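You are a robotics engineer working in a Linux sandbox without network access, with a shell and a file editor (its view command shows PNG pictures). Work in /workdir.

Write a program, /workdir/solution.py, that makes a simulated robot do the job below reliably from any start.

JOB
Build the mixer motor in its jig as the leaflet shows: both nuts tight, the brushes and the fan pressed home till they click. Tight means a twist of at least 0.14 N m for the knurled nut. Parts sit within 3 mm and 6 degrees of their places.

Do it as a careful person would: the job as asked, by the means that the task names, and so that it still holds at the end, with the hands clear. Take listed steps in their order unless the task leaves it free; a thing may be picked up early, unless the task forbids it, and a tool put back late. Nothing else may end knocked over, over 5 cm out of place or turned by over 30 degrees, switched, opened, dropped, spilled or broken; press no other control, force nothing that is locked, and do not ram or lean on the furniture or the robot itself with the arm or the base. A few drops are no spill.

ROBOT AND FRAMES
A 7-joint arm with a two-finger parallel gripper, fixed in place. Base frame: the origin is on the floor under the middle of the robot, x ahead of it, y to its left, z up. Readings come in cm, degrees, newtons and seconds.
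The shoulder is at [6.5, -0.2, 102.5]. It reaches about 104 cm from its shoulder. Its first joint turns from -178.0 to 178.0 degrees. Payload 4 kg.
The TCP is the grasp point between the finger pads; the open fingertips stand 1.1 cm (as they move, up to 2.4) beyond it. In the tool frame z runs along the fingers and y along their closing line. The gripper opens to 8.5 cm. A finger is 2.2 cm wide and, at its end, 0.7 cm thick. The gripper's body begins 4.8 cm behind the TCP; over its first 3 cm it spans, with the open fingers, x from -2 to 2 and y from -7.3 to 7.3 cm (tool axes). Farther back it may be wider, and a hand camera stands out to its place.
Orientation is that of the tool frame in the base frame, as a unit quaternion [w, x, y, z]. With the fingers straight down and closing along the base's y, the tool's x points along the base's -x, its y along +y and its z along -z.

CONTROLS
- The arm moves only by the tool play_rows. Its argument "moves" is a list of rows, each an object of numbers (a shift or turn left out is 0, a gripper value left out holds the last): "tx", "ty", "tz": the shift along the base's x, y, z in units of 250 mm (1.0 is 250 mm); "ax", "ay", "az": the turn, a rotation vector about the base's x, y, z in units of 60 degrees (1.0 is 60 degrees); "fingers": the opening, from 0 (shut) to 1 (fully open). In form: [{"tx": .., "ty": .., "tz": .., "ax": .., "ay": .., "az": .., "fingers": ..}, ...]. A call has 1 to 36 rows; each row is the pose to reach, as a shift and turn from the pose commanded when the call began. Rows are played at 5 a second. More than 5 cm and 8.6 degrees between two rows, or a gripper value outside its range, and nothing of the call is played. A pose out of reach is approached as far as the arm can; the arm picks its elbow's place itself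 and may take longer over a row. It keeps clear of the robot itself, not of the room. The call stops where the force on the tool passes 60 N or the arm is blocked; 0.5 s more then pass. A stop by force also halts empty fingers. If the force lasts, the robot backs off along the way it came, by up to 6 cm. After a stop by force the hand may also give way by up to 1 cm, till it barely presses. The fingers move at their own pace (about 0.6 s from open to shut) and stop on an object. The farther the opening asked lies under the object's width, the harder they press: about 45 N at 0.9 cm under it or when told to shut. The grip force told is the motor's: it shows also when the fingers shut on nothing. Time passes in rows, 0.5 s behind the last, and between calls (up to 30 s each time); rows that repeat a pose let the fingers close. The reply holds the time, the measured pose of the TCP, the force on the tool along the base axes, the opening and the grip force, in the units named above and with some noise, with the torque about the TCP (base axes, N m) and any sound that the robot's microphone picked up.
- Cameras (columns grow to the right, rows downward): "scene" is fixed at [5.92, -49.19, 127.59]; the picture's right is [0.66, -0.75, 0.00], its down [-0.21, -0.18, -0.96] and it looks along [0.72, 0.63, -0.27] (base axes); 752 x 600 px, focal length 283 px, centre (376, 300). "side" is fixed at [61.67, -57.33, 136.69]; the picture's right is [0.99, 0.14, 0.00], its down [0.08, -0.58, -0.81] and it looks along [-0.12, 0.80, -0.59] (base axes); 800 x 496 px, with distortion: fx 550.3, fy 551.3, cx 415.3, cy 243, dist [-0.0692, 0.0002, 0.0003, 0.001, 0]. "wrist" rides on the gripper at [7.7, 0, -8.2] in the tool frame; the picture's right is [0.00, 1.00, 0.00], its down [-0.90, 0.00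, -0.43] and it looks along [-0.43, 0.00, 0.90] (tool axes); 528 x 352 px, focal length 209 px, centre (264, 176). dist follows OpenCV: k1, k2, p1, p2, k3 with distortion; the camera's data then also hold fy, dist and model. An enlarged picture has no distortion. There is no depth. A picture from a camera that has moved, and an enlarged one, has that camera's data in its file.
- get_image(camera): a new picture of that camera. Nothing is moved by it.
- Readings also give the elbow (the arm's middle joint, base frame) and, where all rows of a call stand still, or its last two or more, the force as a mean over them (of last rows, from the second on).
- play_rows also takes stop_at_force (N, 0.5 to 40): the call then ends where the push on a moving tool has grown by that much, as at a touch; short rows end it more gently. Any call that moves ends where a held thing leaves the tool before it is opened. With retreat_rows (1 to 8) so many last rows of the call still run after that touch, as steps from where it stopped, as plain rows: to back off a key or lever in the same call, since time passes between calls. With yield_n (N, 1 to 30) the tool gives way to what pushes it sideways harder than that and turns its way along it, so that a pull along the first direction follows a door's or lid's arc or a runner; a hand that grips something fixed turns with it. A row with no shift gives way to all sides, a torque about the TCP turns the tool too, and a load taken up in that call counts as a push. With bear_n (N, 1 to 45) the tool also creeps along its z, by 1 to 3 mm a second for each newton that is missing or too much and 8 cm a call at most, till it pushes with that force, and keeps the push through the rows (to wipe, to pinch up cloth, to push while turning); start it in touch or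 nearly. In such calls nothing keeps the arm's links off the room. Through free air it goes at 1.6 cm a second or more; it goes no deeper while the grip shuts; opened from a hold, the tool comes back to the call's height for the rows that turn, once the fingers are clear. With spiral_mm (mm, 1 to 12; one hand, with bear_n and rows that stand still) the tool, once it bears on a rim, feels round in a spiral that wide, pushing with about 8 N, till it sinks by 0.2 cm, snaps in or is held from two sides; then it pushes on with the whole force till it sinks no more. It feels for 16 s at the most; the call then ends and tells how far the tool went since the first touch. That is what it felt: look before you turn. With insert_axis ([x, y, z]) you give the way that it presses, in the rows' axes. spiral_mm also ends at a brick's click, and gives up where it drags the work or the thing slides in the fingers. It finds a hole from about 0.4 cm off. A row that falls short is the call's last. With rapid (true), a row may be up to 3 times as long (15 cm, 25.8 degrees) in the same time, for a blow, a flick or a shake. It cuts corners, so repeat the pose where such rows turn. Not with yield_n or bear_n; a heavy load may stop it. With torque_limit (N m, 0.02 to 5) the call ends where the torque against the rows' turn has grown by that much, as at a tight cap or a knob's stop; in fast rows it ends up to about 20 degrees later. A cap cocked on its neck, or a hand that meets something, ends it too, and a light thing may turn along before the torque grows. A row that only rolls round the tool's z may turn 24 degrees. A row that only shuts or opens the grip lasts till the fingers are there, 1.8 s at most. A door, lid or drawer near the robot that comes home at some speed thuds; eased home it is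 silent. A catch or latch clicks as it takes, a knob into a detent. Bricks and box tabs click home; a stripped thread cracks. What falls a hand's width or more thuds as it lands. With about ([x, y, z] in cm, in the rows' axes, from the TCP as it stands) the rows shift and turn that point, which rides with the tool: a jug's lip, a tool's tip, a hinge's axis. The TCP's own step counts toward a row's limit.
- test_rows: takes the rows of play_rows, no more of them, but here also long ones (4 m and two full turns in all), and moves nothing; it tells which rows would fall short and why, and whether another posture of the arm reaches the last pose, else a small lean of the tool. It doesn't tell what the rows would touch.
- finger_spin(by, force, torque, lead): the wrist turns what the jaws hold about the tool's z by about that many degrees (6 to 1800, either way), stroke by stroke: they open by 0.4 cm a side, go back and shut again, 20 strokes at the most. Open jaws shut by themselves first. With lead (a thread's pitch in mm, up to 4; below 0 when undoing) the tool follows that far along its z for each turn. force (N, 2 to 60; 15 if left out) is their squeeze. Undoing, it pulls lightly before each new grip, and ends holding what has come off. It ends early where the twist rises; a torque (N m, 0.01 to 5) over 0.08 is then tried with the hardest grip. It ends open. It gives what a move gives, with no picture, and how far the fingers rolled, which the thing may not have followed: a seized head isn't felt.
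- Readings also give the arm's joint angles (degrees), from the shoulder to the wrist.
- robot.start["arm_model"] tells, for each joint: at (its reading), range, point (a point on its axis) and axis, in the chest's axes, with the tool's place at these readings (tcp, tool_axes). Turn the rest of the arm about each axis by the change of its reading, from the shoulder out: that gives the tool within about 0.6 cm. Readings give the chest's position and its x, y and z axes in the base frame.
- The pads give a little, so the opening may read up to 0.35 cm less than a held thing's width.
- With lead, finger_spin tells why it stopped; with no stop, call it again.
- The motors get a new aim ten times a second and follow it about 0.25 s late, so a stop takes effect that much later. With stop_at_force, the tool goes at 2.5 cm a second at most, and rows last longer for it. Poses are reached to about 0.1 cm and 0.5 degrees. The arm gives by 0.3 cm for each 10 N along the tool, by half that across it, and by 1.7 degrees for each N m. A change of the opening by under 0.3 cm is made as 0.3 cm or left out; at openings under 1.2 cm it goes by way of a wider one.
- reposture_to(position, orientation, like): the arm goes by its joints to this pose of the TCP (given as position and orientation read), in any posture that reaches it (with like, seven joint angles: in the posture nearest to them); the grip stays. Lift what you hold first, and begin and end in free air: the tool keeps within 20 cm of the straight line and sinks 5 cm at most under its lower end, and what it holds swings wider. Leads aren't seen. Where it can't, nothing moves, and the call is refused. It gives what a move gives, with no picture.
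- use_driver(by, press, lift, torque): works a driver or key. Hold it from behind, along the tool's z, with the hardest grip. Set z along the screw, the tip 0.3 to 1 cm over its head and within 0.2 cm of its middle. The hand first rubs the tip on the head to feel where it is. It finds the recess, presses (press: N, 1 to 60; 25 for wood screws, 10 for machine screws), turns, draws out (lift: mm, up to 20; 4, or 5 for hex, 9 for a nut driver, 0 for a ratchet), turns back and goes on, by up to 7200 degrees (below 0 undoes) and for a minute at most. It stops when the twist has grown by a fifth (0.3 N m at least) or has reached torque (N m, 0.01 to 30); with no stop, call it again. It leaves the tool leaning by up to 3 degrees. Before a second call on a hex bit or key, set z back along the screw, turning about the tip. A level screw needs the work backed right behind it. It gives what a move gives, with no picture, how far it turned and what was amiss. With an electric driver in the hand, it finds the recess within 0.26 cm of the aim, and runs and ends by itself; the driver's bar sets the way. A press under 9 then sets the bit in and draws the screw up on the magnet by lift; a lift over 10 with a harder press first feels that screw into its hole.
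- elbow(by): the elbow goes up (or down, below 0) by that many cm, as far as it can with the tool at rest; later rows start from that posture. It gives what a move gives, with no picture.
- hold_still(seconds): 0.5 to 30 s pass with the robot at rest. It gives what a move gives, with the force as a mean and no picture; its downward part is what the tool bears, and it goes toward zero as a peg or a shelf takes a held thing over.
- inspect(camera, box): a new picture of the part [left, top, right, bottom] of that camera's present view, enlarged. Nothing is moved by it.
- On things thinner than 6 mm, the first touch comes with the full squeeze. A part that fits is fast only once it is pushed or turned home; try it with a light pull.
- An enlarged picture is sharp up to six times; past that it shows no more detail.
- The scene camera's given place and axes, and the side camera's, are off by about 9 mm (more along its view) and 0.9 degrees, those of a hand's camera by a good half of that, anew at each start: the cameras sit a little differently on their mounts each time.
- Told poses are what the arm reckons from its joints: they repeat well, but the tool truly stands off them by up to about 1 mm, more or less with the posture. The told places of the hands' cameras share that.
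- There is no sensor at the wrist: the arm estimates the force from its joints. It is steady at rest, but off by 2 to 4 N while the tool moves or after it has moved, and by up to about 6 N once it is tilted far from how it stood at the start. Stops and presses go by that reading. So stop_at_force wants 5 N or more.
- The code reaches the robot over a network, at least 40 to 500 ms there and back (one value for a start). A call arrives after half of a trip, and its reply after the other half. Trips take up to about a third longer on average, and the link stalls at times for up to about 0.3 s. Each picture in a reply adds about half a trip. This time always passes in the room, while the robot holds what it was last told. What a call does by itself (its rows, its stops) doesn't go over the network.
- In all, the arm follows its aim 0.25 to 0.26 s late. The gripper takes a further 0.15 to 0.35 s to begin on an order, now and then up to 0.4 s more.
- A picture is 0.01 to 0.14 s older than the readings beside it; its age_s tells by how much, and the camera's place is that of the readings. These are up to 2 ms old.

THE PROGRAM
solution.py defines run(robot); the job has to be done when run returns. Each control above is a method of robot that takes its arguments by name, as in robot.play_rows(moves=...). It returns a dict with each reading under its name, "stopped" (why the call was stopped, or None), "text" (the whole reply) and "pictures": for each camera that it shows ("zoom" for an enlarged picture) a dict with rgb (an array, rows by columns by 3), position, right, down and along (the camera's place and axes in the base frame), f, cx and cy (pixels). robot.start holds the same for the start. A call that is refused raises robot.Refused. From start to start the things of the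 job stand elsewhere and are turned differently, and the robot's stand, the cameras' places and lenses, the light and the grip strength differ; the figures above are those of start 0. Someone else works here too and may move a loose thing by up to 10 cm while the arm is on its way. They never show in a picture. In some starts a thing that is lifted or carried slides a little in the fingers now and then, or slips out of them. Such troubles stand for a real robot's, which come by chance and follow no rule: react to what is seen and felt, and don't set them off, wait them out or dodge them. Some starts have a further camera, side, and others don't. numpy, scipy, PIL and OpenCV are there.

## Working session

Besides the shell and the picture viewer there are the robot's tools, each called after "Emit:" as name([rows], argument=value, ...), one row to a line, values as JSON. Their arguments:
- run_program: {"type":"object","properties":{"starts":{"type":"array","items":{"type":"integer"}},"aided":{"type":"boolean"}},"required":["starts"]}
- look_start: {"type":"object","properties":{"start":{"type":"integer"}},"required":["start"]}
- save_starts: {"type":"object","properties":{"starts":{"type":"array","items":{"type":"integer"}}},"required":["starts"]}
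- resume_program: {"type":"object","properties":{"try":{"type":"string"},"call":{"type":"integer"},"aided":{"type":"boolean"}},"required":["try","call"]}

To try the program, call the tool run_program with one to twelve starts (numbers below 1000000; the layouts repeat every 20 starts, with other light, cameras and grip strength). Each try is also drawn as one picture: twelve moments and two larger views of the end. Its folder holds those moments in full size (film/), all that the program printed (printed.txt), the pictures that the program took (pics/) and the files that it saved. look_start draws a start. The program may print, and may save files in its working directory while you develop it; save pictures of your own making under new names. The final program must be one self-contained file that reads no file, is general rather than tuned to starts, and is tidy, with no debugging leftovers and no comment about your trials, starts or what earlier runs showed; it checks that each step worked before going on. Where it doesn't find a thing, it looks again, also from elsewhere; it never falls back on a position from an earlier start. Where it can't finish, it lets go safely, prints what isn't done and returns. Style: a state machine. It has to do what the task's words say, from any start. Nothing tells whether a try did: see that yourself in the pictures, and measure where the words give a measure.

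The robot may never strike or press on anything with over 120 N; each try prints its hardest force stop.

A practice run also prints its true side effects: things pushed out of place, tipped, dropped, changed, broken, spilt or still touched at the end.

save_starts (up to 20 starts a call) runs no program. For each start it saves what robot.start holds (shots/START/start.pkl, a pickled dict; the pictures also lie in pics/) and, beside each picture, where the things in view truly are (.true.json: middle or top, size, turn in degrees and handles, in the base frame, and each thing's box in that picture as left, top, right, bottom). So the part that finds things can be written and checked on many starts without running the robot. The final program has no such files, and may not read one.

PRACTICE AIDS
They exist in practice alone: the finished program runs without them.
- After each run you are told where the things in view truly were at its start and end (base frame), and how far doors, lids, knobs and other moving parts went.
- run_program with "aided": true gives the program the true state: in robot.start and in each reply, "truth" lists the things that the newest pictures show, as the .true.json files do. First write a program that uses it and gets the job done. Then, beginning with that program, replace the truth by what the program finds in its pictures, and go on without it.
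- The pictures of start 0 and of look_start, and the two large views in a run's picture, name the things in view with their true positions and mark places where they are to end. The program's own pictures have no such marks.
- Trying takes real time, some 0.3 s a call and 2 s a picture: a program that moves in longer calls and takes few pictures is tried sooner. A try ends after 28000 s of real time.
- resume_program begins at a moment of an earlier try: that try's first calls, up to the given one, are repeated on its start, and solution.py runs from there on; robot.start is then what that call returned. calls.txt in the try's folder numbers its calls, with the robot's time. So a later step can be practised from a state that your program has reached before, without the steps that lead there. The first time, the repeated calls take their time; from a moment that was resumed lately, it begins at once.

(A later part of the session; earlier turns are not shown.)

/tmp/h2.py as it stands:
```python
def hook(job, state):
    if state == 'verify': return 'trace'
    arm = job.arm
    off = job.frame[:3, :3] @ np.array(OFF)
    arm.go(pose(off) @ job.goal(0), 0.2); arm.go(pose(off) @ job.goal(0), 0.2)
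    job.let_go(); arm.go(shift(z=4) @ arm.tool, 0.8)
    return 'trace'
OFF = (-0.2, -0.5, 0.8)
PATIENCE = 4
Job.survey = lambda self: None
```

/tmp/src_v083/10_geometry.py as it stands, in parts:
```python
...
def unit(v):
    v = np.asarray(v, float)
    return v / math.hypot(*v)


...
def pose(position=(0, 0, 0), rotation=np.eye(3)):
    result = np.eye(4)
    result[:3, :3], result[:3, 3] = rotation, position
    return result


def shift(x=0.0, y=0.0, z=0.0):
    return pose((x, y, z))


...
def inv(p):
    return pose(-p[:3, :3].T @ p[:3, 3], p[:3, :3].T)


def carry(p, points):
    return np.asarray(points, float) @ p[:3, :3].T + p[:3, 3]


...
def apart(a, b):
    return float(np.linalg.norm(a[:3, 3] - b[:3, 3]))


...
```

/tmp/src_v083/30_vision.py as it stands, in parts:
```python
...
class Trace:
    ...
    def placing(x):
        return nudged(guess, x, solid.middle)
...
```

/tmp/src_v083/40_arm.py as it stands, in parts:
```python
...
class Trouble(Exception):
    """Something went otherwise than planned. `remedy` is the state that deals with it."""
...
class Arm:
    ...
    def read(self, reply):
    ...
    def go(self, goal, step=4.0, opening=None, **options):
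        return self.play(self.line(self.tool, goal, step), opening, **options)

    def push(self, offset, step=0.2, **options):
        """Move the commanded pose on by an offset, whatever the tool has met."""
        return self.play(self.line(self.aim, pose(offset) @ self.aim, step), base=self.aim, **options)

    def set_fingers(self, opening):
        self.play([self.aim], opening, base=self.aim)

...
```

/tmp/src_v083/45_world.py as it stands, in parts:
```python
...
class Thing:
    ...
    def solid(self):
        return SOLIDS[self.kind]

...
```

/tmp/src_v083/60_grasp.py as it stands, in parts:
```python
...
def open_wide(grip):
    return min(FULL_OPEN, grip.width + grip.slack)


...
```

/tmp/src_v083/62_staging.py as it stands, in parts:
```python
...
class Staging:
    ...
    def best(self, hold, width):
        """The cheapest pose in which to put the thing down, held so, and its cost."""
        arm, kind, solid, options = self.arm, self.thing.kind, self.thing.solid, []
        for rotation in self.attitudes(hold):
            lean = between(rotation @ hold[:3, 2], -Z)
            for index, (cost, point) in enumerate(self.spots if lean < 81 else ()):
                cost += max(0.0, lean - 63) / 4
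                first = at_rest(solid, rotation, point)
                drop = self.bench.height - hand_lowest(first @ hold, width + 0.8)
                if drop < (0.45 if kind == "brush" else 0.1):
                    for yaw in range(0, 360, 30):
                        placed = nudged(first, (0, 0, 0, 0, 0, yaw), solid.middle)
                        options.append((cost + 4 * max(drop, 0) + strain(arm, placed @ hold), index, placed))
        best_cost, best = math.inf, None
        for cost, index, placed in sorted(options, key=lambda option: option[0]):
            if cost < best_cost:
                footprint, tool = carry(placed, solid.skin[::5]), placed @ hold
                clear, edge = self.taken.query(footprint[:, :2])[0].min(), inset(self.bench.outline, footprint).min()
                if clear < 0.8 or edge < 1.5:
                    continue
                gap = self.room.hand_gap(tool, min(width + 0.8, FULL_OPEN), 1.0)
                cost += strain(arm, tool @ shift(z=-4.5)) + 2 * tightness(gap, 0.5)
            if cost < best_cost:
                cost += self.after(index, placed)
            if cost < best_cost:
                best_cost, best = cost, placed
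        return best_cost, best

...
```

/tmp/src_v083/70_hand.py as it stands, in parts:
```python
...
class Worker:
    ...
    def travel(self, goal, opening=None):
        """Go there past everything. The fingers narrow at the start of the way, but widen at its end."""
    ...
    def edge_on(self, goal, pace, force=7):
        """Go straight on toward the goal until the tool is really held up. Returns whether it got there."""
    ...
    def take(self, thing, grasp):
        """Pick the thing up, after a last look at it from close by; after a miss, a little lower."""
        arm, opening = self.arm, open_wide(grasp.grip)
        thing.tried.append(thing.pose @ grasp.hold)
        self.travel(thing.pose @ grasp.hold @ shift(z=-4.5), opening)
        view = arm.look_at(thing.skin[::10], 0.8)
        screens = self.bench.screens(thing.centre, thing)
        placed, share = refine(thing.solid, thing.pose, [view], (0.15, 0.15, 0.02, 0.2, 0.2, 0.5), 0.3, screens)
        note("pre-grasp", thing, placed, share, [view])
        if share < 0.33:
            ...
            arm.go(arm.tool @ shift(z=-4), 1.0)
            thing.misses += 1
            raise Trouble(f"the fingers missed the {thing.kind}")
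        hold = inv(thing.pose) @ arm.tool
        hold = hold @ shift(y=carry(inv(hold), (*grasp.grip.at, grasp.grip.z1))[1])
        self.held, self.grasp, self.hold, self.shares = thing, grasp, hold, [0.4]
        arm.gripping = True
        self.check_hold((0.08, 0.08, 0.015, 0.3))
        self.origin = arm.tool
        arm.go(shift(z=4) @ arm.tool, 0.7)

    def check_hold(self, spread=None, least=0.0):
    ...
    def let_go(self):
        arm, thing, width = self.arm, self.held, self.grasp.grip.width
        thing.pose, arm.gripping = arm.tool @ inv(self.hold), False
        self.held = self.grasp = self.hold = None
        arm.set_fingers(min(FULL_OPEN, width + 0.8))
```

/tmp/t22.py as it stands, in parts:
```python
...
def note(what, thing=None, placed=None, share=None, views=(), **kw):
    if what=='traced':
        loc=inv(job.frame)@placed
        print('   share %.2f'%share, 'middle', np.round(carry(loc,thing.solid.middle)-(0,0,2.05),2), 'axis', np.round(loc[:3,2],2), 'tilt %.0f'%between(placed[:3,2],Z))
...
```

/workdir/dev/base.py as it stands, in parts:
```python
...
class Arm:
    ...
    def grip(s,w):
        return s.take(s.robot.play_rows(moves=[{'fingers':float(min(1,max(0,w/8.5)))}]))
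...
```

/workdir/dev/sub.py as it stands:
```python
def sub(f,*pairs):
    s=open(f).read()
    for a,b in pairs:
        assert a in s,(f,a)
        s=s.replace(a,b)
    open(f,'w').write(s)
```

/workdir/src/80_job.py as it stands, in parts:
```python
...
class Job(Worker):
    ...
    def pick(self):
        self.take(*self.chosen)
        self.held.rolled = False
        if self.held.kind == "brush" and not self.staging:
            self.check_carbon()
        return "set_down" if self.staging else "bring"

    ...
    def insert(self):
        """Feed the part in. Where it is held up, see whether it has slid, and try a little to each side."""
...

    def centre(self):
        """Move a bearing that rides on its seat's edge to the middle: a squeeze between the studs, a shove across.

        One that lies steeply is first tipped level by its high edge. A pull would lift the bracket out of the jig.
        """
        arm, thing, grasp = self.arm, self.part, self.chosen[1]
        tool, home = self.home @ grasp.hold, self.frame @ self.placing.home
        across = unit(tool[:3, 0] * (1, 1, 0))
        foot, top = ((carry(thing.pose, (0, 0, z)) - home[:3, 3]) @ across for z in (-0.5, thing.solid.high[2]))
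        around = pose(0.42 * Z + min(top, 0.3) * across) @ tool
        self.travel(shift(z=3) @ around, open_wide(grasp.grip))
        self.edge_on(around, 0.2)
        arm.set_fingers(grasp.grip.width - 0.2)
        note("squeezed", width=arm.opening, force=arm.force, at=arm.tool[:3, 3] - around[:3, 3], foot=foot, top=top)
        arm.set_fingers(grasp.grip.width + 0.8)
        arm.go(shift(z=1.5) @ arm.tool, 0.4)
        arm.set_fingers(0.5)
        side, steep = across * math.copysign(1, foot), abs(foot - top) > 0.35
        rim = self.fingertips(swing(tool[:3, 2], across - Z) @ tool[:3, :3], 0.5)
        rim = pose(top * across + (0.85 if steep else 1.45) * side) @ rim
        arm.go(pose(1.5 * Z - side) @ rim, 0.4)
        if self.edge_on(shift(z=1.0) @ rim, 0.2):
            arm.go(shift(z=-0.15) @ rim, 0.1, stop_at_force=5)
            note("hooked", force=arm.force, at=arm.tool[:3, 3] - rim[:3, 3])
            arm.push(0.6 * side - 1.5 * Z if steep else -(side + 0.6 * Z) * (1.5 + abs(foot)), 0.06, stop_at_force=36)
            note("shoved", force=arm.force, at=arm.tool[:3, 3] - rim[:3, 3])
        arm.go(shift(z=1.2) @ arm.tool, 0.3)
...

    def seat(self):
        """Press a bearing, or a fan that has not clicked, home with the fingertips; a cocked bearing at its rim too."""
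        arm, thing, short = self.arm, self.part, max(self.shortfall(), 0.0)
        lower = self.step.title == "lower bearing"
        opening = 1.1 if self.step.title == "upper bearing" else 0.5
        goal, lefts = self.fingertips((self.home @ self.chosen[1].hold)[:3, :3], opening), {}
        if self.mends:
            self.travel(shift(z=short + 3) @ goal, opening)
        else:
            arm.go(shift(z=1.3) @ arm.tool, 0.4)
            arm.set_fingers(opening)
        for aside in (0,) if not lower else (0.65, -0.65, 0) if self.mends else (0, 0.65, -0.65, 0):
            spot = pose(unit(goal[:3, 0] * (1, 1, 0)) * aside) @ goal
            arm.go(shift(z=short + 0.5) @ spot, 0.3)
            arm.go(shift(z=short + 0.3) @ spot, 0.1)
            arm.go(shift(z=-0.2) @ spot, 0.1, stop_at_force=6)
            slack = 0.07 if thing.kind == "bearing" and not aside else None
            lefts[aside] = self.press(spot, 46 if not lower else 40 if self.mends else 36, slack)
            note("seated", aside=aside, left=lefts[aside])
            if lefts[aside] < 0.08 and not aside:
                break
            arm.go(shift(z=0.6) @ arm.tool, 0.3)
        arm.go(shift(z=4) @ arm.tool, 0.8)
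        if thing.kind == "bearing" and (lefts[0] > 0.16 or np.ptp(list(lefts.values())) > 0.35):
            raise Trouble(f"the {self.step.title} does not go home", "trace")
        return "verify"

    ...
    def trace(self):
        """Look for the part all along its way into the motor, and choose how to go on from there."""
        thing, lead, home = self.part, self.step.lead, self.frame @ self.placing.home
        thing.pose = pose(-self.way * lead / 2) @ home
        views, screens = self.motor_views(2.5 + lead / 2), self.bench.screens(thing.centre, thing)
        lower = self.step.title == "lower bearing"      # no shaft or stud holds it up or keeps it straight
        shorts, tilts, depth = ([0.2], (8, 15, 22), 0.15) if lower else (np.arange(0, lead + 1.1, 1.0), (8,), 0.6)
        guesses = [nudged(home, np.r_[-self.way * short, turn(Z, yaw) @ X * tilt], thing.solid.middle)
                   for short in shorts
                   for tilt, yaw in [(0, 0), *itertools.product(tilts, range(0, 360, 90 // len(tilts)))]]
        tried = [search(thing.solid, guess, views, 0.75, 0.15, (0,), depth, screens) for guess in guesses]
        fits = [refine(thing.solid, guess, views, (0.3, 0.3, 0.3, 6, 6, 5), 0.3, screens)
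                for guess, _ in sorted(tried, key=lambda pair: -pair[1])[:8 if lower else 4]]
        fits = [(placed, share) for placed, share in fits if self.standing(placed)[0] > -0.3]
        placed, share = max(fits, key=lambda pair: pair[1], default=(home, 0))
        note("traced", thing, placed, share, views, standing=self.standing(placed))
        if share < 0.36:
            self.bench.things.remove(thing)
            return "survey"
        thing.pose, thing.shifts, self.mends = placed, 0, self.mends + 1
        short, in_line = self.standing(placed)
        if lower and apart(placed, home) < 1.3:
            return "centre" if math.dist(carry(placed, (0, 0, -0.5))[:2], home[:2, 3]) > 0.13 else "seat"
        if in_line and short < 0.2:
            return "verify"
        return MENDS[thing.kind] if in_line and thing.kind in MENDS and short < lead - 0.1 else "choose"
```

```bash
cd /workdir && cp src/80_job.py /tmp/80_job_v086.py && cat > /tmp/e5.py <<'EOF'
s = open('src/80_job.py').read()
a = s.index("    def centre(self):")
b = s.index("    def seat(self):")
s = s[:a] + '''    def centre(self):
        """Grip a bearing that rides on its seat's edge and draw it to the middle. A lift would take the bracket too."""
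        arm, thing, grasp = self.arm, self.part, self.chosen[1]
        tool, home = self.home @ grasp.hold, self.frame @ self.placing.home
        across = unit(tool[:3, 0] * (1, 1, 0))
        foot, top = ((carry(thing.pose, (0, 0, z)) - home[:3, 3]) @ across for z in (-0.5, thing.solid.high[2]))
        around = pose(0.3 * Z + min(top, 0.3) * across) @ tool
        self.travel(shift(z=3) @ around, open_wide(grasp.grip))
        self.edge_on(around, 0.2)
        arm.set_fingers(grasp.grip.width - 1.0)
        note("squeezed", width=arm.opening, force=arm.force, at=arm.tool[:3, 3] - around[:3, 3], foot=foot, top=top)
        arm.push(-across * (foot + math.copysign(0.6, foot)), 0.04, stop_at_force=20)
        note("shoved", force=arm.force, at=arm.tool[:3, 3] - around[:3, 3], text=arm.stopped)
        arm.go(arm.tool)
        arm.set_fingers(grasp.grip.width + 0.8)
        arm.go(shift(z=1.5) @ arm.tool, 0.4)
        return "seat"

''' + s[b:]
open('src/80_job.py', 'w').write(s)
EOF
python /tmp/e5.py; sed -i 's/^PATIENCE = 4/PATIENCE = 1/' /tmp/h2.py; ./mk.sh "077_start405/s0252_1_verify.pkl 077_start403/s0163_1_insert.pkl" 1 "" /tmp/h2.py
```

```text
(no output)
```

Emit:
resume_program(try="077_start403", call=163, aided=false)

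```text
start 403: the program ran to its end; ended at 356 s after 58 calls; force stops 0; side effects: none; picture: runs/087_start403/film.png
truly, at the start (base frame, cm): lower bracket middle [20.1, 60.5, 80.3], turned -160.0 degrees; sealed bearing middle [46.5, 38.8, 73.7], turned -45.0 degrees; mixer armature middle [37.5, 59.9, 73.8], turned 75.0 degrees; air baffle middle [5.9, 68.6, 72.8], turned -45.0 degrees; field coil middle [43.4, 67.3, 75.6], turned 142.0 degrees; upper bracket middle [42.4, 52.0, 73.7], turned -149.0 degrees; sealed bearing middle [50.8, 34.5, 73.7], turned -45.0 degrees; spacer sleeve middle [19.5, 50.3, 74.1], turned -149.0 degrees; spacer sleeve middle [33.4, 36.5, 74.1], turned -144.0 degrees; knurled nut middle [24.2, 49.5, 72.8], turned -159.0 degrees; carbon brush middle [59.4, 37.2, 72.7], turned -50.0 degrees; knurled nut middle [62.6, 46.0, 72.8], turned -173.0 degrees; carbon brush middle [66.2, 43.6, 72.7], turned -30.0 degrees; cooling fan middle [56.3, 18.0, 72.8], turned -105.0 degrees; drilled block middle [18.2, 74.8, 73.2], turned -45.0 degrees
truly, at the end (base frame, cm): lower bracket middle [35.2, 49.3, 81.3], turned 135.0 degrees; sealed bearing middle [33.0, 47.1, 74.7], turned -46.0 degrees; mixer armature middle [37.5, 59.9, 73.8], turned 75.0 degrees; air baffle middle [5.9, 68.6, 72.8], turned -45.0 degrees; field coil middle [43.4, 67.3, 75.6], turned 142.0 degrees; upper bracket middle [68.0, 22.5, 73.7], turned -150.0 degrees; sealed bearing middle [50.8, 34.5, 73.7], turned -45.0 degrees; spacer sleeve middle [19.5, 50.3, 74.1], turned -149.0 degrees; spacer sleeve middle [33.4, 36.5, 74.1], turned -144.0 degrees; knurled nut middle [24.2, 49.5, 72.8], turned -159.0 degrees; carbon brush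 middle [59.4, 37.2, 72.7], turned -50.0 degrees; knurled nut middle [62.6, 46.0, 72.8], turned -173.0 degrees; carbon brush middle [66.2, 43.6, 72.7], turned -30.0 degrees; cooling fan middle [56.3, 18.0, 72.8], turned -105.0 degrees; parts board middle [48.3, 32.1, 73.0], turned -45.0 degrees; leaflet middle [58.1, 73.5, 85.3], turned -44.0 degrees
done 1 None the lower bearing does not go home
```

```bash
cd /workdir && grep -v "push short\|anchor" runs/087_start403/log.txt | cut -c1-250 | head -40
```

```text
[167] == trace lower bearing t=3
[172] traced bearing share 0.62 at [34.82 49.27 75.39] moved [-0.31 -0.08  0.13] rot [-5.04 23.67 -3.91] standing=[0.33 0.  ]
[172] == centre lower bearing t=10
[175] squeezed width=2.20 force=[-0.9  0.2  3. ] at=[-0.08  0.05  0.14] foot=-0.56 top=-0.16
[176] shoved force=[-13.  -11.1  11. ] at=[-0.02  0.24  0.1 ] text=None
[179] == seat lower bearing t=22
[189] seated aside=0.65 left=-0.56
[208] seated aside=-0.65 left=0.30
[215] seated aside=0 left=-0.61
[216] TROUBLE in seat: the lower bearing does not go home 
[216] == trace lower bearing t=53
[221] traced bearing share 0.35 at [35.11 49.3  75.04] moved [-0.03 -0.05 -0.21] rot [10.11 -6.28  0.19] standing=[-0.01  1.  ]
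[221] == survey lower bearing t=59
```

```bash
cd /workdir && cat > /tmp/e6.py <<'EOF'
import sys
sys.path.insert(0, 'dev')
from sub import sub
s = open('src/80_job.py').read()
a = s.index("    def centre(self):")
b = s.index("    def seat(self):")
s = s[:a] + '''    def unseat(self):
        """Take a bearing that rides on its seat's edge out sideways, to fit it anew: a lift takes the bracket along."""
        arm, thing, grasp, home = self.arm, self.part, self.chosen[1], self.frame @ self.placing.home
        foot, top = ((carry(thing.pose, (0, 0, z)) - home[:3, 3]) * (1, 1, 0) for z in (-0.5, thing.solid.high[2]))
        self.take(thing, grasp._replace(hold=inv(thing.pose) @ pose(top + 0.3 * Z) @ home @ grasp.hold))
        for way in (0.8 * unit(foot) + 0.45 * Z, 1.8 * unit(foot) + 0.55 * Z):
            free = arm.go(pose(way) @ self.origin, 0.08, stop_at_force=25)
            note("drawn", free=free, force=arm.force, at=arm.tool[:3, 3] - self.origin[:3, 3], way=way)
        if not free or apart(arm.tool, self.origin) < 1.4:
            self.let_go()
        arm.go(shift(z=4) @ arm.tool, 0.7)
        self.entering = not self.held
        raise Trouble("the lower bearing lies cocked on its seat", "set_down" if self.held else "trace")

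''' + s[b:]
s = s.replace('return "centre" if', 'return "unseat" if')
open('src/80_job.py', 'w').write(s)
sub('src/80_job.py', ('''        self.take(*self.chosen)
''', '''        self.take(*self.chosen)
        self.arm.go(shift(z=4) @ self.origin, 0.7)
'''))
sub('src/70_hand.py', ('''        self.origin = arm.tool
        arm.go(shift(z=4) @ arm.tool, 0.7)
''', '''        self.origin = arm.tool
'''), ('"""Pick the thing up, after a last look', '"""Grip the thing, after a last look'))
EOF
python /tmp/e6.py; sed -i 's/^PATIENCE = 1/PATIENCE = 2/' /tmp/h2.py; ./mk.sh "077_start405/s0252_1_verify.pkl 077_start403/s0163_1_insert.pkl" 1 "" /tmp/h2.py
```

```text
(no output)
```

Emit:
resume_program(try="077_start403", call=163, aided=false)

```text
start 403: the program ran to its end; ended at 341 s after 34 calls; force stops 0; side effects: none; picture: runs/088_start403/film.png
truly, at the start (base frame, cm): lower bracket middle [20.1, 60.5, 80.3], turned -160.0 degrees; sealed bearing middle [46.5, 38.8, 73.7], turned -45.0 degrees; mixer armature middle [37.5, 59.9, 73.8], turned 75.0 degrees; air baffle middle [5.9, 68.6, 72.8], turned -45.0 degrees; field coil middle [43.4, 67.3, 75.6], turned 142.0 degrees; upper bracket middle [42.4, 52.0, 73.7], turned -149.0 degrees; sealed bearing middle [50.8, 34.5, 73.7], turned -45.0 degrees; spacer sleeve middle [19.5, 50.3, 74.1], turned -149.0 degrees; spacer sleeve middle [33.4, 36.5, 74.1], turned -144.0 degrees; knurled nut middle [24.2, 49.5, 72.8], turned -159.0 degrees; carbon brush middle [59.4, 37.2, 72.7], turned -50.0 degrees; knurled nut middle [62.6, 46.0, 72.8], turned -173.0 degrees; carbon brush middle [66.2, 43.6, 72.7], turned -30.0 degrees; cooling fan middle [56.3, 18.0, 72.8], turned -105.0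 degrees; drilled block middle [18.2, 74.8, 73.2], turned -45.0 degrees
truly, at the end (base frame, cm): lower bracket middle [35.2, 49.4, 81.3], turned 135.0 degrees; sealed bearing middle [35.1, 49.4, 75.4], turned -69.0 degrees; mixer armature middle [37.5, 59.9, 73.8], turned 75.0 degrees; air baffle middle [5.9, 68.6, 72.8], turned -45.0 degrees; field coil middle [43.4, 67.3, 75.6], turned 142.0 degrees; upper bracket middle [68.0, 22.5, 73.7], turned -150.0 degrees; sealed bearing middle [50.8, 34.5, 73.7], turned -45.0 degrees; spacer sleeve middle [19.5, 50.3, 74.1], turned -149.0 degrees; spacer sleeve middle [33.4, 36.5, 74.1], turned -144.0 degrees; knurled nut middle [24.2, 49.5, 72.8], turned -159.0 degrees; carbon brush middle [59.4, 37.2, 72.7], turned -50.0 degrees; knurled nut middle [62.6, 46.0, 72.8], turned -173.0 degrees; carbon brush middle [66.2, 43.6, 72.7], turned -30.0 degrees; cooling fan middle [56.3, 18.0, 72.8], turned -105.0 degrees; parts board middle [48.3, 32.1, 73.0], turned -45.0 degrees
done 1 None there is no way to grasp the bearing
```

Emit:
resume_program(try="077_start405", call=252, aided=false)

```text
start 405: the program ran to its end; ended at 456 s after 35 calls; force stops 0; side effects: none; picture: runs/089_start405/film.png
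truly, at the start (base frame, cm): lower bracket middle [41.2, 60.5, 80.3], turned 128.0 degrees; sealed bearing middle [50.1, 28.8, 73.7], turned -54.0 degrees; mixer armature middle [25.2, 64.6, 73.8], turned -149.0 degrees; air baffle middle [30.4, 52.4, 72.8], turned 67.0 degrees; field coil middle [22.7, 40.9, 75.6], turned 92.0 degrees; upper bracket middle [58.4, 34.6, 73.7], turned -72.0 degrees; sealed bearing middle [53.6, 23.9, 73.7], turned -54.0 degrees; spacer sleeve middle [69.1, 35.5, 74.1], turned -17.0 degrees; spacer sleeve middle [59.3, 6.3, 74.1], turned 33.0 degrees; knurled nut middle [59.9, 11.6, 72.8], turned -49.0 degrees; carbon brush middle [69.3, 30.8, 72.7], turned -53.0 degrees; knurled nut middle [60.5, 44.1, 72.8], turned 42.0 degrees; carbon brush middle [70.2, 20.6, 72.7], turned -33.0 degrees; cooling fan middle [43.0, 47.6, 72.8], turned -117.0 degrees; parts board middle [50.8, 21.9, 73.0], turned -54.0 degrees
truly, at the end (base frame, cm): lower bracket middle [38.8, 38.7, 81.3], turned 135.0 degrees; sealed bearing middle [38.9, 38.9, 75.5], turned -40.0 degrees; mixer armature middle [25.2, 64.6, 73.8], turned -149.0 degrees; air baffle middle [30.4, 52.4, 72.8], turned 67.0 degrees; field coil middle [22.7, 40.9, 75.6], turned 92.0 degrees; upper bracket middle [58.4, 34.6, 73.7], turned -72.0 degrees; sealed bearing middle [53.6, 23.9, 73.7], turned -54.0 degrees; spacer sleeve middle [69.1, 35.5, 74.1], turned -17.0 degrees; spacer sleeve middle [59.3, 6.3, 74.1], turned 33.0 degrees; knurled nut middle [59.9, 11.6, 72.8], turned -49.0 degrees; carbon brush middle [69.3, 30.8, 72.7], turned -53.0 degrees; knurled nut middle [60.5, 44.1, 72.8], turned 42.0 degrees; carbon brush middle [70.2, 20.6, 72.7], turned -33.0 degrees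; cooling fan middle [43.0, 47.6, 72.8], turned -117.0 degrees; parts board middle [50.8, 21.9, 73.0], turned -54.0 degrees
done 1 None the lower bearing is not in its place
```

```bash
cd /workdir && for r in 088_start403 089_start405; do grep -v "push short\|anchor" runs/$r/log.txt | cut -c1-170 | head -40; echo; done
```

```text
[167] == trace lower bearing t=3
[172] traced bearing share 0.60 at [34.82 49.27 75.37] moved [-0.31 -0.08  0.12] rot [-5.74 23.62 -5.01] standing=[0.32 0.  ]
[172] == unseat lower bearing t=10
[174] pre-grasp bearing share 0.68 at [34.9  49.33 75.37] moved [ 0.08  0.06 -0.  ] rot [-0.01  0.02  0.03] 
[176] closed width=2.20 want=2.20 force=[-0.2 -0.4  3.6] err=[-0.07  0.05  0.11]
[177] in hand bearing share 0.70 at [34.86 49.31 75.38] moved [-0.03 -0.02  0.01] rot [-0.12  0.08  0.07] by=0.09 slid=[-0.01  0.08 -0.01] turn=[ 0.03 -0.03 -0.  ]
[178] drawn free=True force=[ 7.3  0.4 -1.8] at=[-0.32 -0.23  0.29] way=[-0.78 -0.17  0.45]
[179] drawn free=True force=[ 0.  -1.  -0.2] at=[-2.22 -0.33  0.7 ] way=[-1.76 -0.38  0.55]
[180] TROUBLE in unseat: the lower bearing lies cocked on its seat 
[180] == set_down lower bearing t=21
[181] in hand bearing share 0.65 at [32.69 49.02 79.99] moved [-2.19 -0.3   4.63] rot [ 2.2  -1.7   0.14] by=0.08 slid=[-0.14  0.   -0.07] turn=[-0.03  2.98  0.  ]
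[181] set down back=True at=[34.42 48.85 77.84] polar=[ 59.81  56.54  77.84  -9.81 -38.99 -13.94]
[183] in hand bearing share 0.70 at [34.86 49.24 79.37] moved [ 2.16  0.23 -0.64] rot [ 0.85 -1.31 -0.14] by=0.03 slid=[-0.07 -0.   -0.03] turn=[-0.01  1.64  0.  ]
[187] in hand bearing share 0.70 at [34.89 49.28 75.47] moved [ 0.05  0.04 -3.88] rot [ 0.69 -1.13 -0.06] by=0.02 slid=[-0.03  0.   -0.01] turn=[0.   0.73 0.  ]
[189] TROUBLE in set_down: the bearing had to be put back 
[189] == choose lower bearing t=30
[196] located bearing share 0.57 at [35.03 49.38 75.49] moved [0.16 0.11 0.03] rot [ 4.09 -3.59 15.39] flat=False
[196] == plan lower bearing t=46
[196] TROUBLE in plan: there is no way to grasp the bearing 
[196] == leave lower bearing t=51

[252] == trace lower bearing t=0
[257] traced bearing share 0.71 at [39.03 39.02 75.26] moved [0.1  0.1  0.01] rot [ 10.19 -10.02   5.09] standing=[0.21 0.  ]
[257] == unseat lower bearing t=5
[259] pre-grasp bearing share 0.81 at [39.05 39.09 75.26] moved [ 0.02  0.07 -0.  ] rot [ 0.01 -0.01 -0.01] 
[264] closed width=2.21 want=2.20 force=[ 1.  -3.6  9. ] err=[-0.05 -0.02  0.25]
[265] in hand bearing share 0.84 at [39.03 39.09 75.24] moved [-0.02 -0.   -0.02] rot [ 0.05 -0.02 -0.03] by=0.05 slid=[-0.04  0.   -0.03] turn=[-0.01  0.01 -0.  ]
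[266] drawn free=True force=[-4.9 -9.2  5.1] at=[0.04 0.04 0.02] way=[0.55 0.59 0.45]
[267] STOP stopped in row 23: the held thing left the tool; the commanded pose is now the measured one
[267] LOST width=1.15 asked=1.20 at=[40.16 40.11 78.82] text=stopped in row 23: the held thing left the tool; the commanded pose is now the measured one heard=[]
[267] TROUBLE in unseat: the part slipped out of the fingers 
[267] == slipped lower bearing t=19
[268] == trace lower bearing t=20
[273] traced bearing share 0.68 at [39.07 39.08 75.3 ] moved [0.14 0.16 0.05] rot [ 11.4  -10.26   4.43] standing=[0.25 0.  ]
[273] == unseat lower bearing t=27
[275] pre-grasp bearing share 0.84 at [39.07 39.09 75.29] moved [-0.    0.02 -0.  ] rot [-0. -0. -0.] 
[279] closed width=2.88 want=2.20 force=[0.8 0.  1.9] err=[ 0.03  0.   -0.  ]
[281] TROUBLE in unseat: the fingers missed the bearing 
[281] == recover lower bearing t=34
[281] == verify lower bearing t=34
[286] verified bearing share 0.61 at [39.03 39.03 75.31] moved [0.09 0.11 0.27] rot [ 2.25 -0.56 -0.  ] local=[ 0.02 -0.16  1.97] tilt=2.35
[286] TROUBLE in verify: the lower bearing is not in its place 
[286] == leave lower bearing t=38
```

```bash
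cd /workdir && cat > /tmp/e7.py <<'EOF'
import sys
sys.path.insert(0, 'dev')
from sub import sub
old = open('/tmp/src_v083/80_job.py').read()
centre = old[old.index("    def centre(self):"):old.index("    def seat(self):")]
sub('src/80_job.py', ("    def unseat(self):", centre + "    def unseat(self):"),
('''        """Take a bearing that rides on its seat's edge out sideways, to fit it anew: a lift takes the bracket along."""''',
 '''        """Draw a steeply cocked bearing out sideways, to fit it anew: a straight lift takes the bracket along."""'''),
("pose(top + 0.3 * Z)", "pose(top + 0.34 * Z)"),
('''            return "unseat" if math.dist(carry(placed, (0, 0, -0.5))[:2], home[:2, 3]) > 0.13 else "seat"
''', '''            aside = math.dist(carry(placed, (0, 0, -0.5))[:2], home[:2, 3])
            return "seat" if aside < 0.13 else "unseat" if aside > 0.48 and self.mends % 2 else "centre"
'''))
sub('src/62_staging.py', ('''                if drop < (0.45 if kind == "brush" else 0.1):
''', '''                if drop < {"brush": 0.45, "bearing": 0.6}.get(kind, 0.1):
'''))
EOF
python /tmp/e7.py; ./mk.sh "077_start405/s0252_1_verify.pkl 077_start403/s0163_1_insert.pkl" 1 "" /tmp/h2.py
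```

```text
(no output)
```

Emit:
resume_program(try="077_start403", call=163, aided=false)

```text
start 403: the program ran to its end; ended at 407 s after 89 calls; force stops 0; side effects: none; picture: runs/090_start403/film.png
truly, at the start (base frame, cm): lower bracket middle [20.1, 60.5, 80.3], turned -160.0 degrees; sealed bearing middle [46.5, 38.8, 73.7], turned -45.0 degrees; mixer armature middle [37.5, 59.9, 73.8], turned 75.0 degrees; air baffle middle [5.9, 68.6, 72.8], turned -45.0 degrees; field coil middle [43.4, 67.3, 75.6], turned 142.0 degrees; upper bracket middle [42.4, 52.0, 73.7], turned -149.0 degrees; sealed bearing middle [50.8, 34.5, 73.7], turned -45.0 degrees; spacer sleeve middle [19.5, 50.3, 74.1], turned -149.0 degrees; spacer sleeve middle [33.4, 36.5, 74.1], turned -144.0 degrees; knurled nut middle [24.2, 49.5, 72.8], turned -159.0 degrees; carbon brush middle [59.4, 37.2, 72.7], turned -50.0 degrees; knurled nut middle [62.6, 46.0, 72.8], turned -173.0 degrees; carbon brush middle [66.2, 43.6, 72.7], turned -30.0 degrees; cooling fan middle [56.3, 18.0, 72.8], turned -105.0 degrees; drilled block middle [18.2, 74.8, 73.2], turned -45.0 degrees
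truly, at the end (base frame, cm): lower bracket middle [35.2, 49.3, 81.3], turned 135.0 degrees; sealed bearing middle [35.1, 49.3, 75.1], turned -98.0 degrees; mixer armature middle [37.5, 59.9, 73.8], turned 75.0 degrees; air baffle middle [5.9, 68.6, 72.8], turned -45.0 degrees; field coil middle [43.4, 67.3, 75.6], turned 142.0 degrees; upper bracket middle [68.0, 22.5, 73.7], turned -150.0 degrees; sealed bearing middle [50.8, 34.5, 73.7], turned -45.0 degrees; spacer sleeve middle [19.5, 50.3, 74.1], turned -149.0 degrees; spacer sleeve middle [33.4, 36.5, 74.1], turned -144.0 degrees; knurled nut middle [24.2, 49.5, 72.8], turned -159.0 degrees; carbon brush middle [59.4, 37.2, 72.7], turned -50.0 degrees; knurled nut middle [62.6, 46.0, 72.8], turned -173.0 degrees; carbon brush middle [66.2, 43.6, 72.7], turned -30.0 degrees; cooling fan middle [56.3, 18.0, 72.8], turned -105.0 degrees; parts board middle [48.3, 32.1, 73.0], turned -45.0 degrees; leaflet middle [58.1, 73.5, 85.3], turned -44.0 degrees
done 2 choose the lower bearing lies cocked on its seat
```

```bash
cd /workdir && for r in 090_start403; do grep -v "push short\|anchor" runs/$r/log.txt | cut -c1-150 | head -60; echo; done; python dev/final.py /tmp/final_check.py
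```

```text
[167] == trace lower bearing t=3
[172] traced bearing share 0.61 at [34.82 49.23 75.39] moved [-0.31 -0.12  0.13] rot [-8.09 21.01 -2.59] standing=[0.33 0.  ]
[172] == unseat lower bearing t=11
[174] pre-grasp bearing share 0.68 at [34.88 49.3  75.38] moved [ 0.06  0.07 -0.  ] rot [-0.02  0.02  0.03] 
[176] closed width=2.16 want=2.20 force=[-0.7 -0.7  3.1] err=[0.01 0.06 0.08]
[177] in hand bearing share 0.73 at [34.85 49.31 75.38] moved [-0.03  0.02 -0.  ] rot [-0.03  0.07 -0.08] by=0.04 slid=[0.   0.04 0.  ] turn=[ 0. -0. 
[178] drawn free=True force=[ 4.6  1.  -0.1] at=[-0.43 -0.3   0.41] way=[-0.75 -0.28  0.45]
[179] drawn free=True force=[ 1.2 -0.5 -0.1] at=[-1.93 -0.64  0.49] way=[-1.69 -0.62  0.55]
[180] TROUBLE in unseat: the lower bearing lies cocked on its seat 
[180] == set_down lower bearing t=23
[181] hand fit shares=[0.63 0.77 0.77]
[181] in hand bearing share 0.77 at [32.88 48.75 79.89] moved [-2.01 -0.55  4.51] rot [ 7.48 -7.51  0.29] by=0.29 slid=[-0.47 -0.01 -0.1 ] turn=[-0.02
[181] SLID kind=bearing by=0.29 unsure=False
[181] set down back=False at=[21.99 59.29 74.83] polar=[ 74.9   61.43  74.83 -37.74 -33.02 -36.48]
[184] in hand bearing share 0.77 at [23.08 59.54 75.36] moved [-9.83 10.81 -4.53] rot [ -1.36 -13.2  -11.35] by=0.02 slid=[0.03 0.01 0.02] turn=[-0.01
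[188] in hand bearing share 0.78 at [23.08 59.59 72.44] moved [-0.    0.05 -2.93] rot [-0.36  0.7  -0.37] by=0.01 slid=[ 0.01 -0.    0.01] turn=[-0.01
[190] == choose lower bearing t=46
[195] located bearing share 0.48 at [23.03 59.47 72.35] moved [-0.05 -0.13 -0.13] rot [ 0.45 -0.79 -0.01] flat=True
[195] == plan lower bearing t=51
[195] grasp kind=bearing staging=False pitch=35 hold=[ 0.15 -0.6   2.84] polar=[ 74.01  61.26  74.84   0.   -35.    -0.  ]
[195] == pick lower bearing t=52
[197] pre-grasp bearing share 0.71 at [23.1  59.52 72.35] moved [ 0.07  0.05 -0.01] rot [ 0.01 -0.01  0.  ] 
[200] closed width=2.20 want=2.20 force=[-0.2 -1.6 -0.1] err=[0.02 0.06 0.03]
[201] in hand bearing share 0.74 at [23.13 59.52 72.34] moved [ 0.03  0.   -0.01] rot [ 0.01  0.01 -0.06] by=0.01 slid=[0.01 0.   0.01] turn=[-0.02  0
[202] == bring lower bearing t=58
[203] in hand bearing share 0.73 at [23.08 59.45 76.32] moved [-0.03 -0.07  3.98] rot [-0.06  0.08 -0.02] by=0.01 slid=[-0. -0.  0.] turn=[ 0.   -0.07
[203] placing cost=0.65 drop=0.27 polar=[ 59.59  56.79  77.59  -8.66 -34.07 -14.18]
[203] convey costs=[387.82 883.84 565.16 203.53 506.23 637.47] stop=[ 67.59  71.    79.36  -8.66 -34.07 -14.18]
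[205] == aim lower bearing t=75
[206] in hand bearing share 0.74 at [35.11 49.38 76.65] moved [ 12.   -10.07   0.32] rot [ -0.1   -0.05 -28.95] by=0.01 slid=[-0. -0.  0.] turn=[-0.02
[213] aimed gap=0.20 off=[-0.07 -0.03 -0.09]
[214] in hand bearing share 0.75 at [35.12 49.39 75.57] moved [ 0.01  0.01 -1.1 ] rot [0.71 0.1  0.46] by=0.02 slid=[-0.02  0.   -0.01] turn=[-0.01  0
[214] == insert lower bearing t=80
[216] inserted short=0.41 force=[ 0.8 -1.4  0.6] off=[0.02 0.01 0.41]
[233] == seat lower bearing t=95
[246] seated aside=0 left=0.04
[247] == verify lower bearing t=112
[252] verified bearing share 0.76 at [35.12 49.35 75.02] moved [-0.01  0.   -0.04] rot [ 0.66 -0.48  0.  ] local=[-0.01 -0.    1.66] tilt=0.83
[252] == choose air baffle t=116

unused in keep_to {'pixels'}
2625 lines; longest 120 ; over 120: 0
```

```bash
cd /workdir && python dev/final.py && cp solution.py /tmp/solution_v091.py && rm -rf /tmp/src_v091 && cp -r src /tmp/src_v091 && grep -n "note(\|traceback\|pickle\|open(" solution.py; python -m pyflakes solution.py 2>/dev/null | head; sed -n 1,14p solution.py; tail -12 solution.py; df -h /workdir | tail -1
```

```text
unused in keep_to {'pixels'}
2625 lines; longest 120 ; over 120: 0
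"""Builds the mixer motor in its jig, in the leaflet's order.

`Job` is a state machine. It surveys the bench with the hand camera, calibrates that camera on the jig
and takes stock of the parts. Each step then runs through

    choose -> plan -> pick -> bring -> aim -> insert or plug -> release, seat, screw or pinch -> verify

A part that can't be fitted as it lies is first set down elsewhere. A state whose check fails raises
`Trouble`, which names the state that deals with it: recover, withdraw, slipped, trace, centre or a new survey.
The last state, leave, lets go and draws the hand clear.
"""
import copy
import itertools
import math
        return MENDS[thing.kind] if in_line and thing.kind in MENDS and short < lead - 0.1 else "choose"


def run(robot):
    job, state = Job(robot), "survey"
    while state:
        state = job.advance(state)
    for flaw in job.flaws:
        print(f"Not done: {flaw}.")
    left = [step.title for step in STEPS[len(job.done):]]
    if left:
        print(f"Not done: {', '.join(left)}. Stopped because {job.reason}.")
/dev/vda        252G   31G   51G  38% /
```

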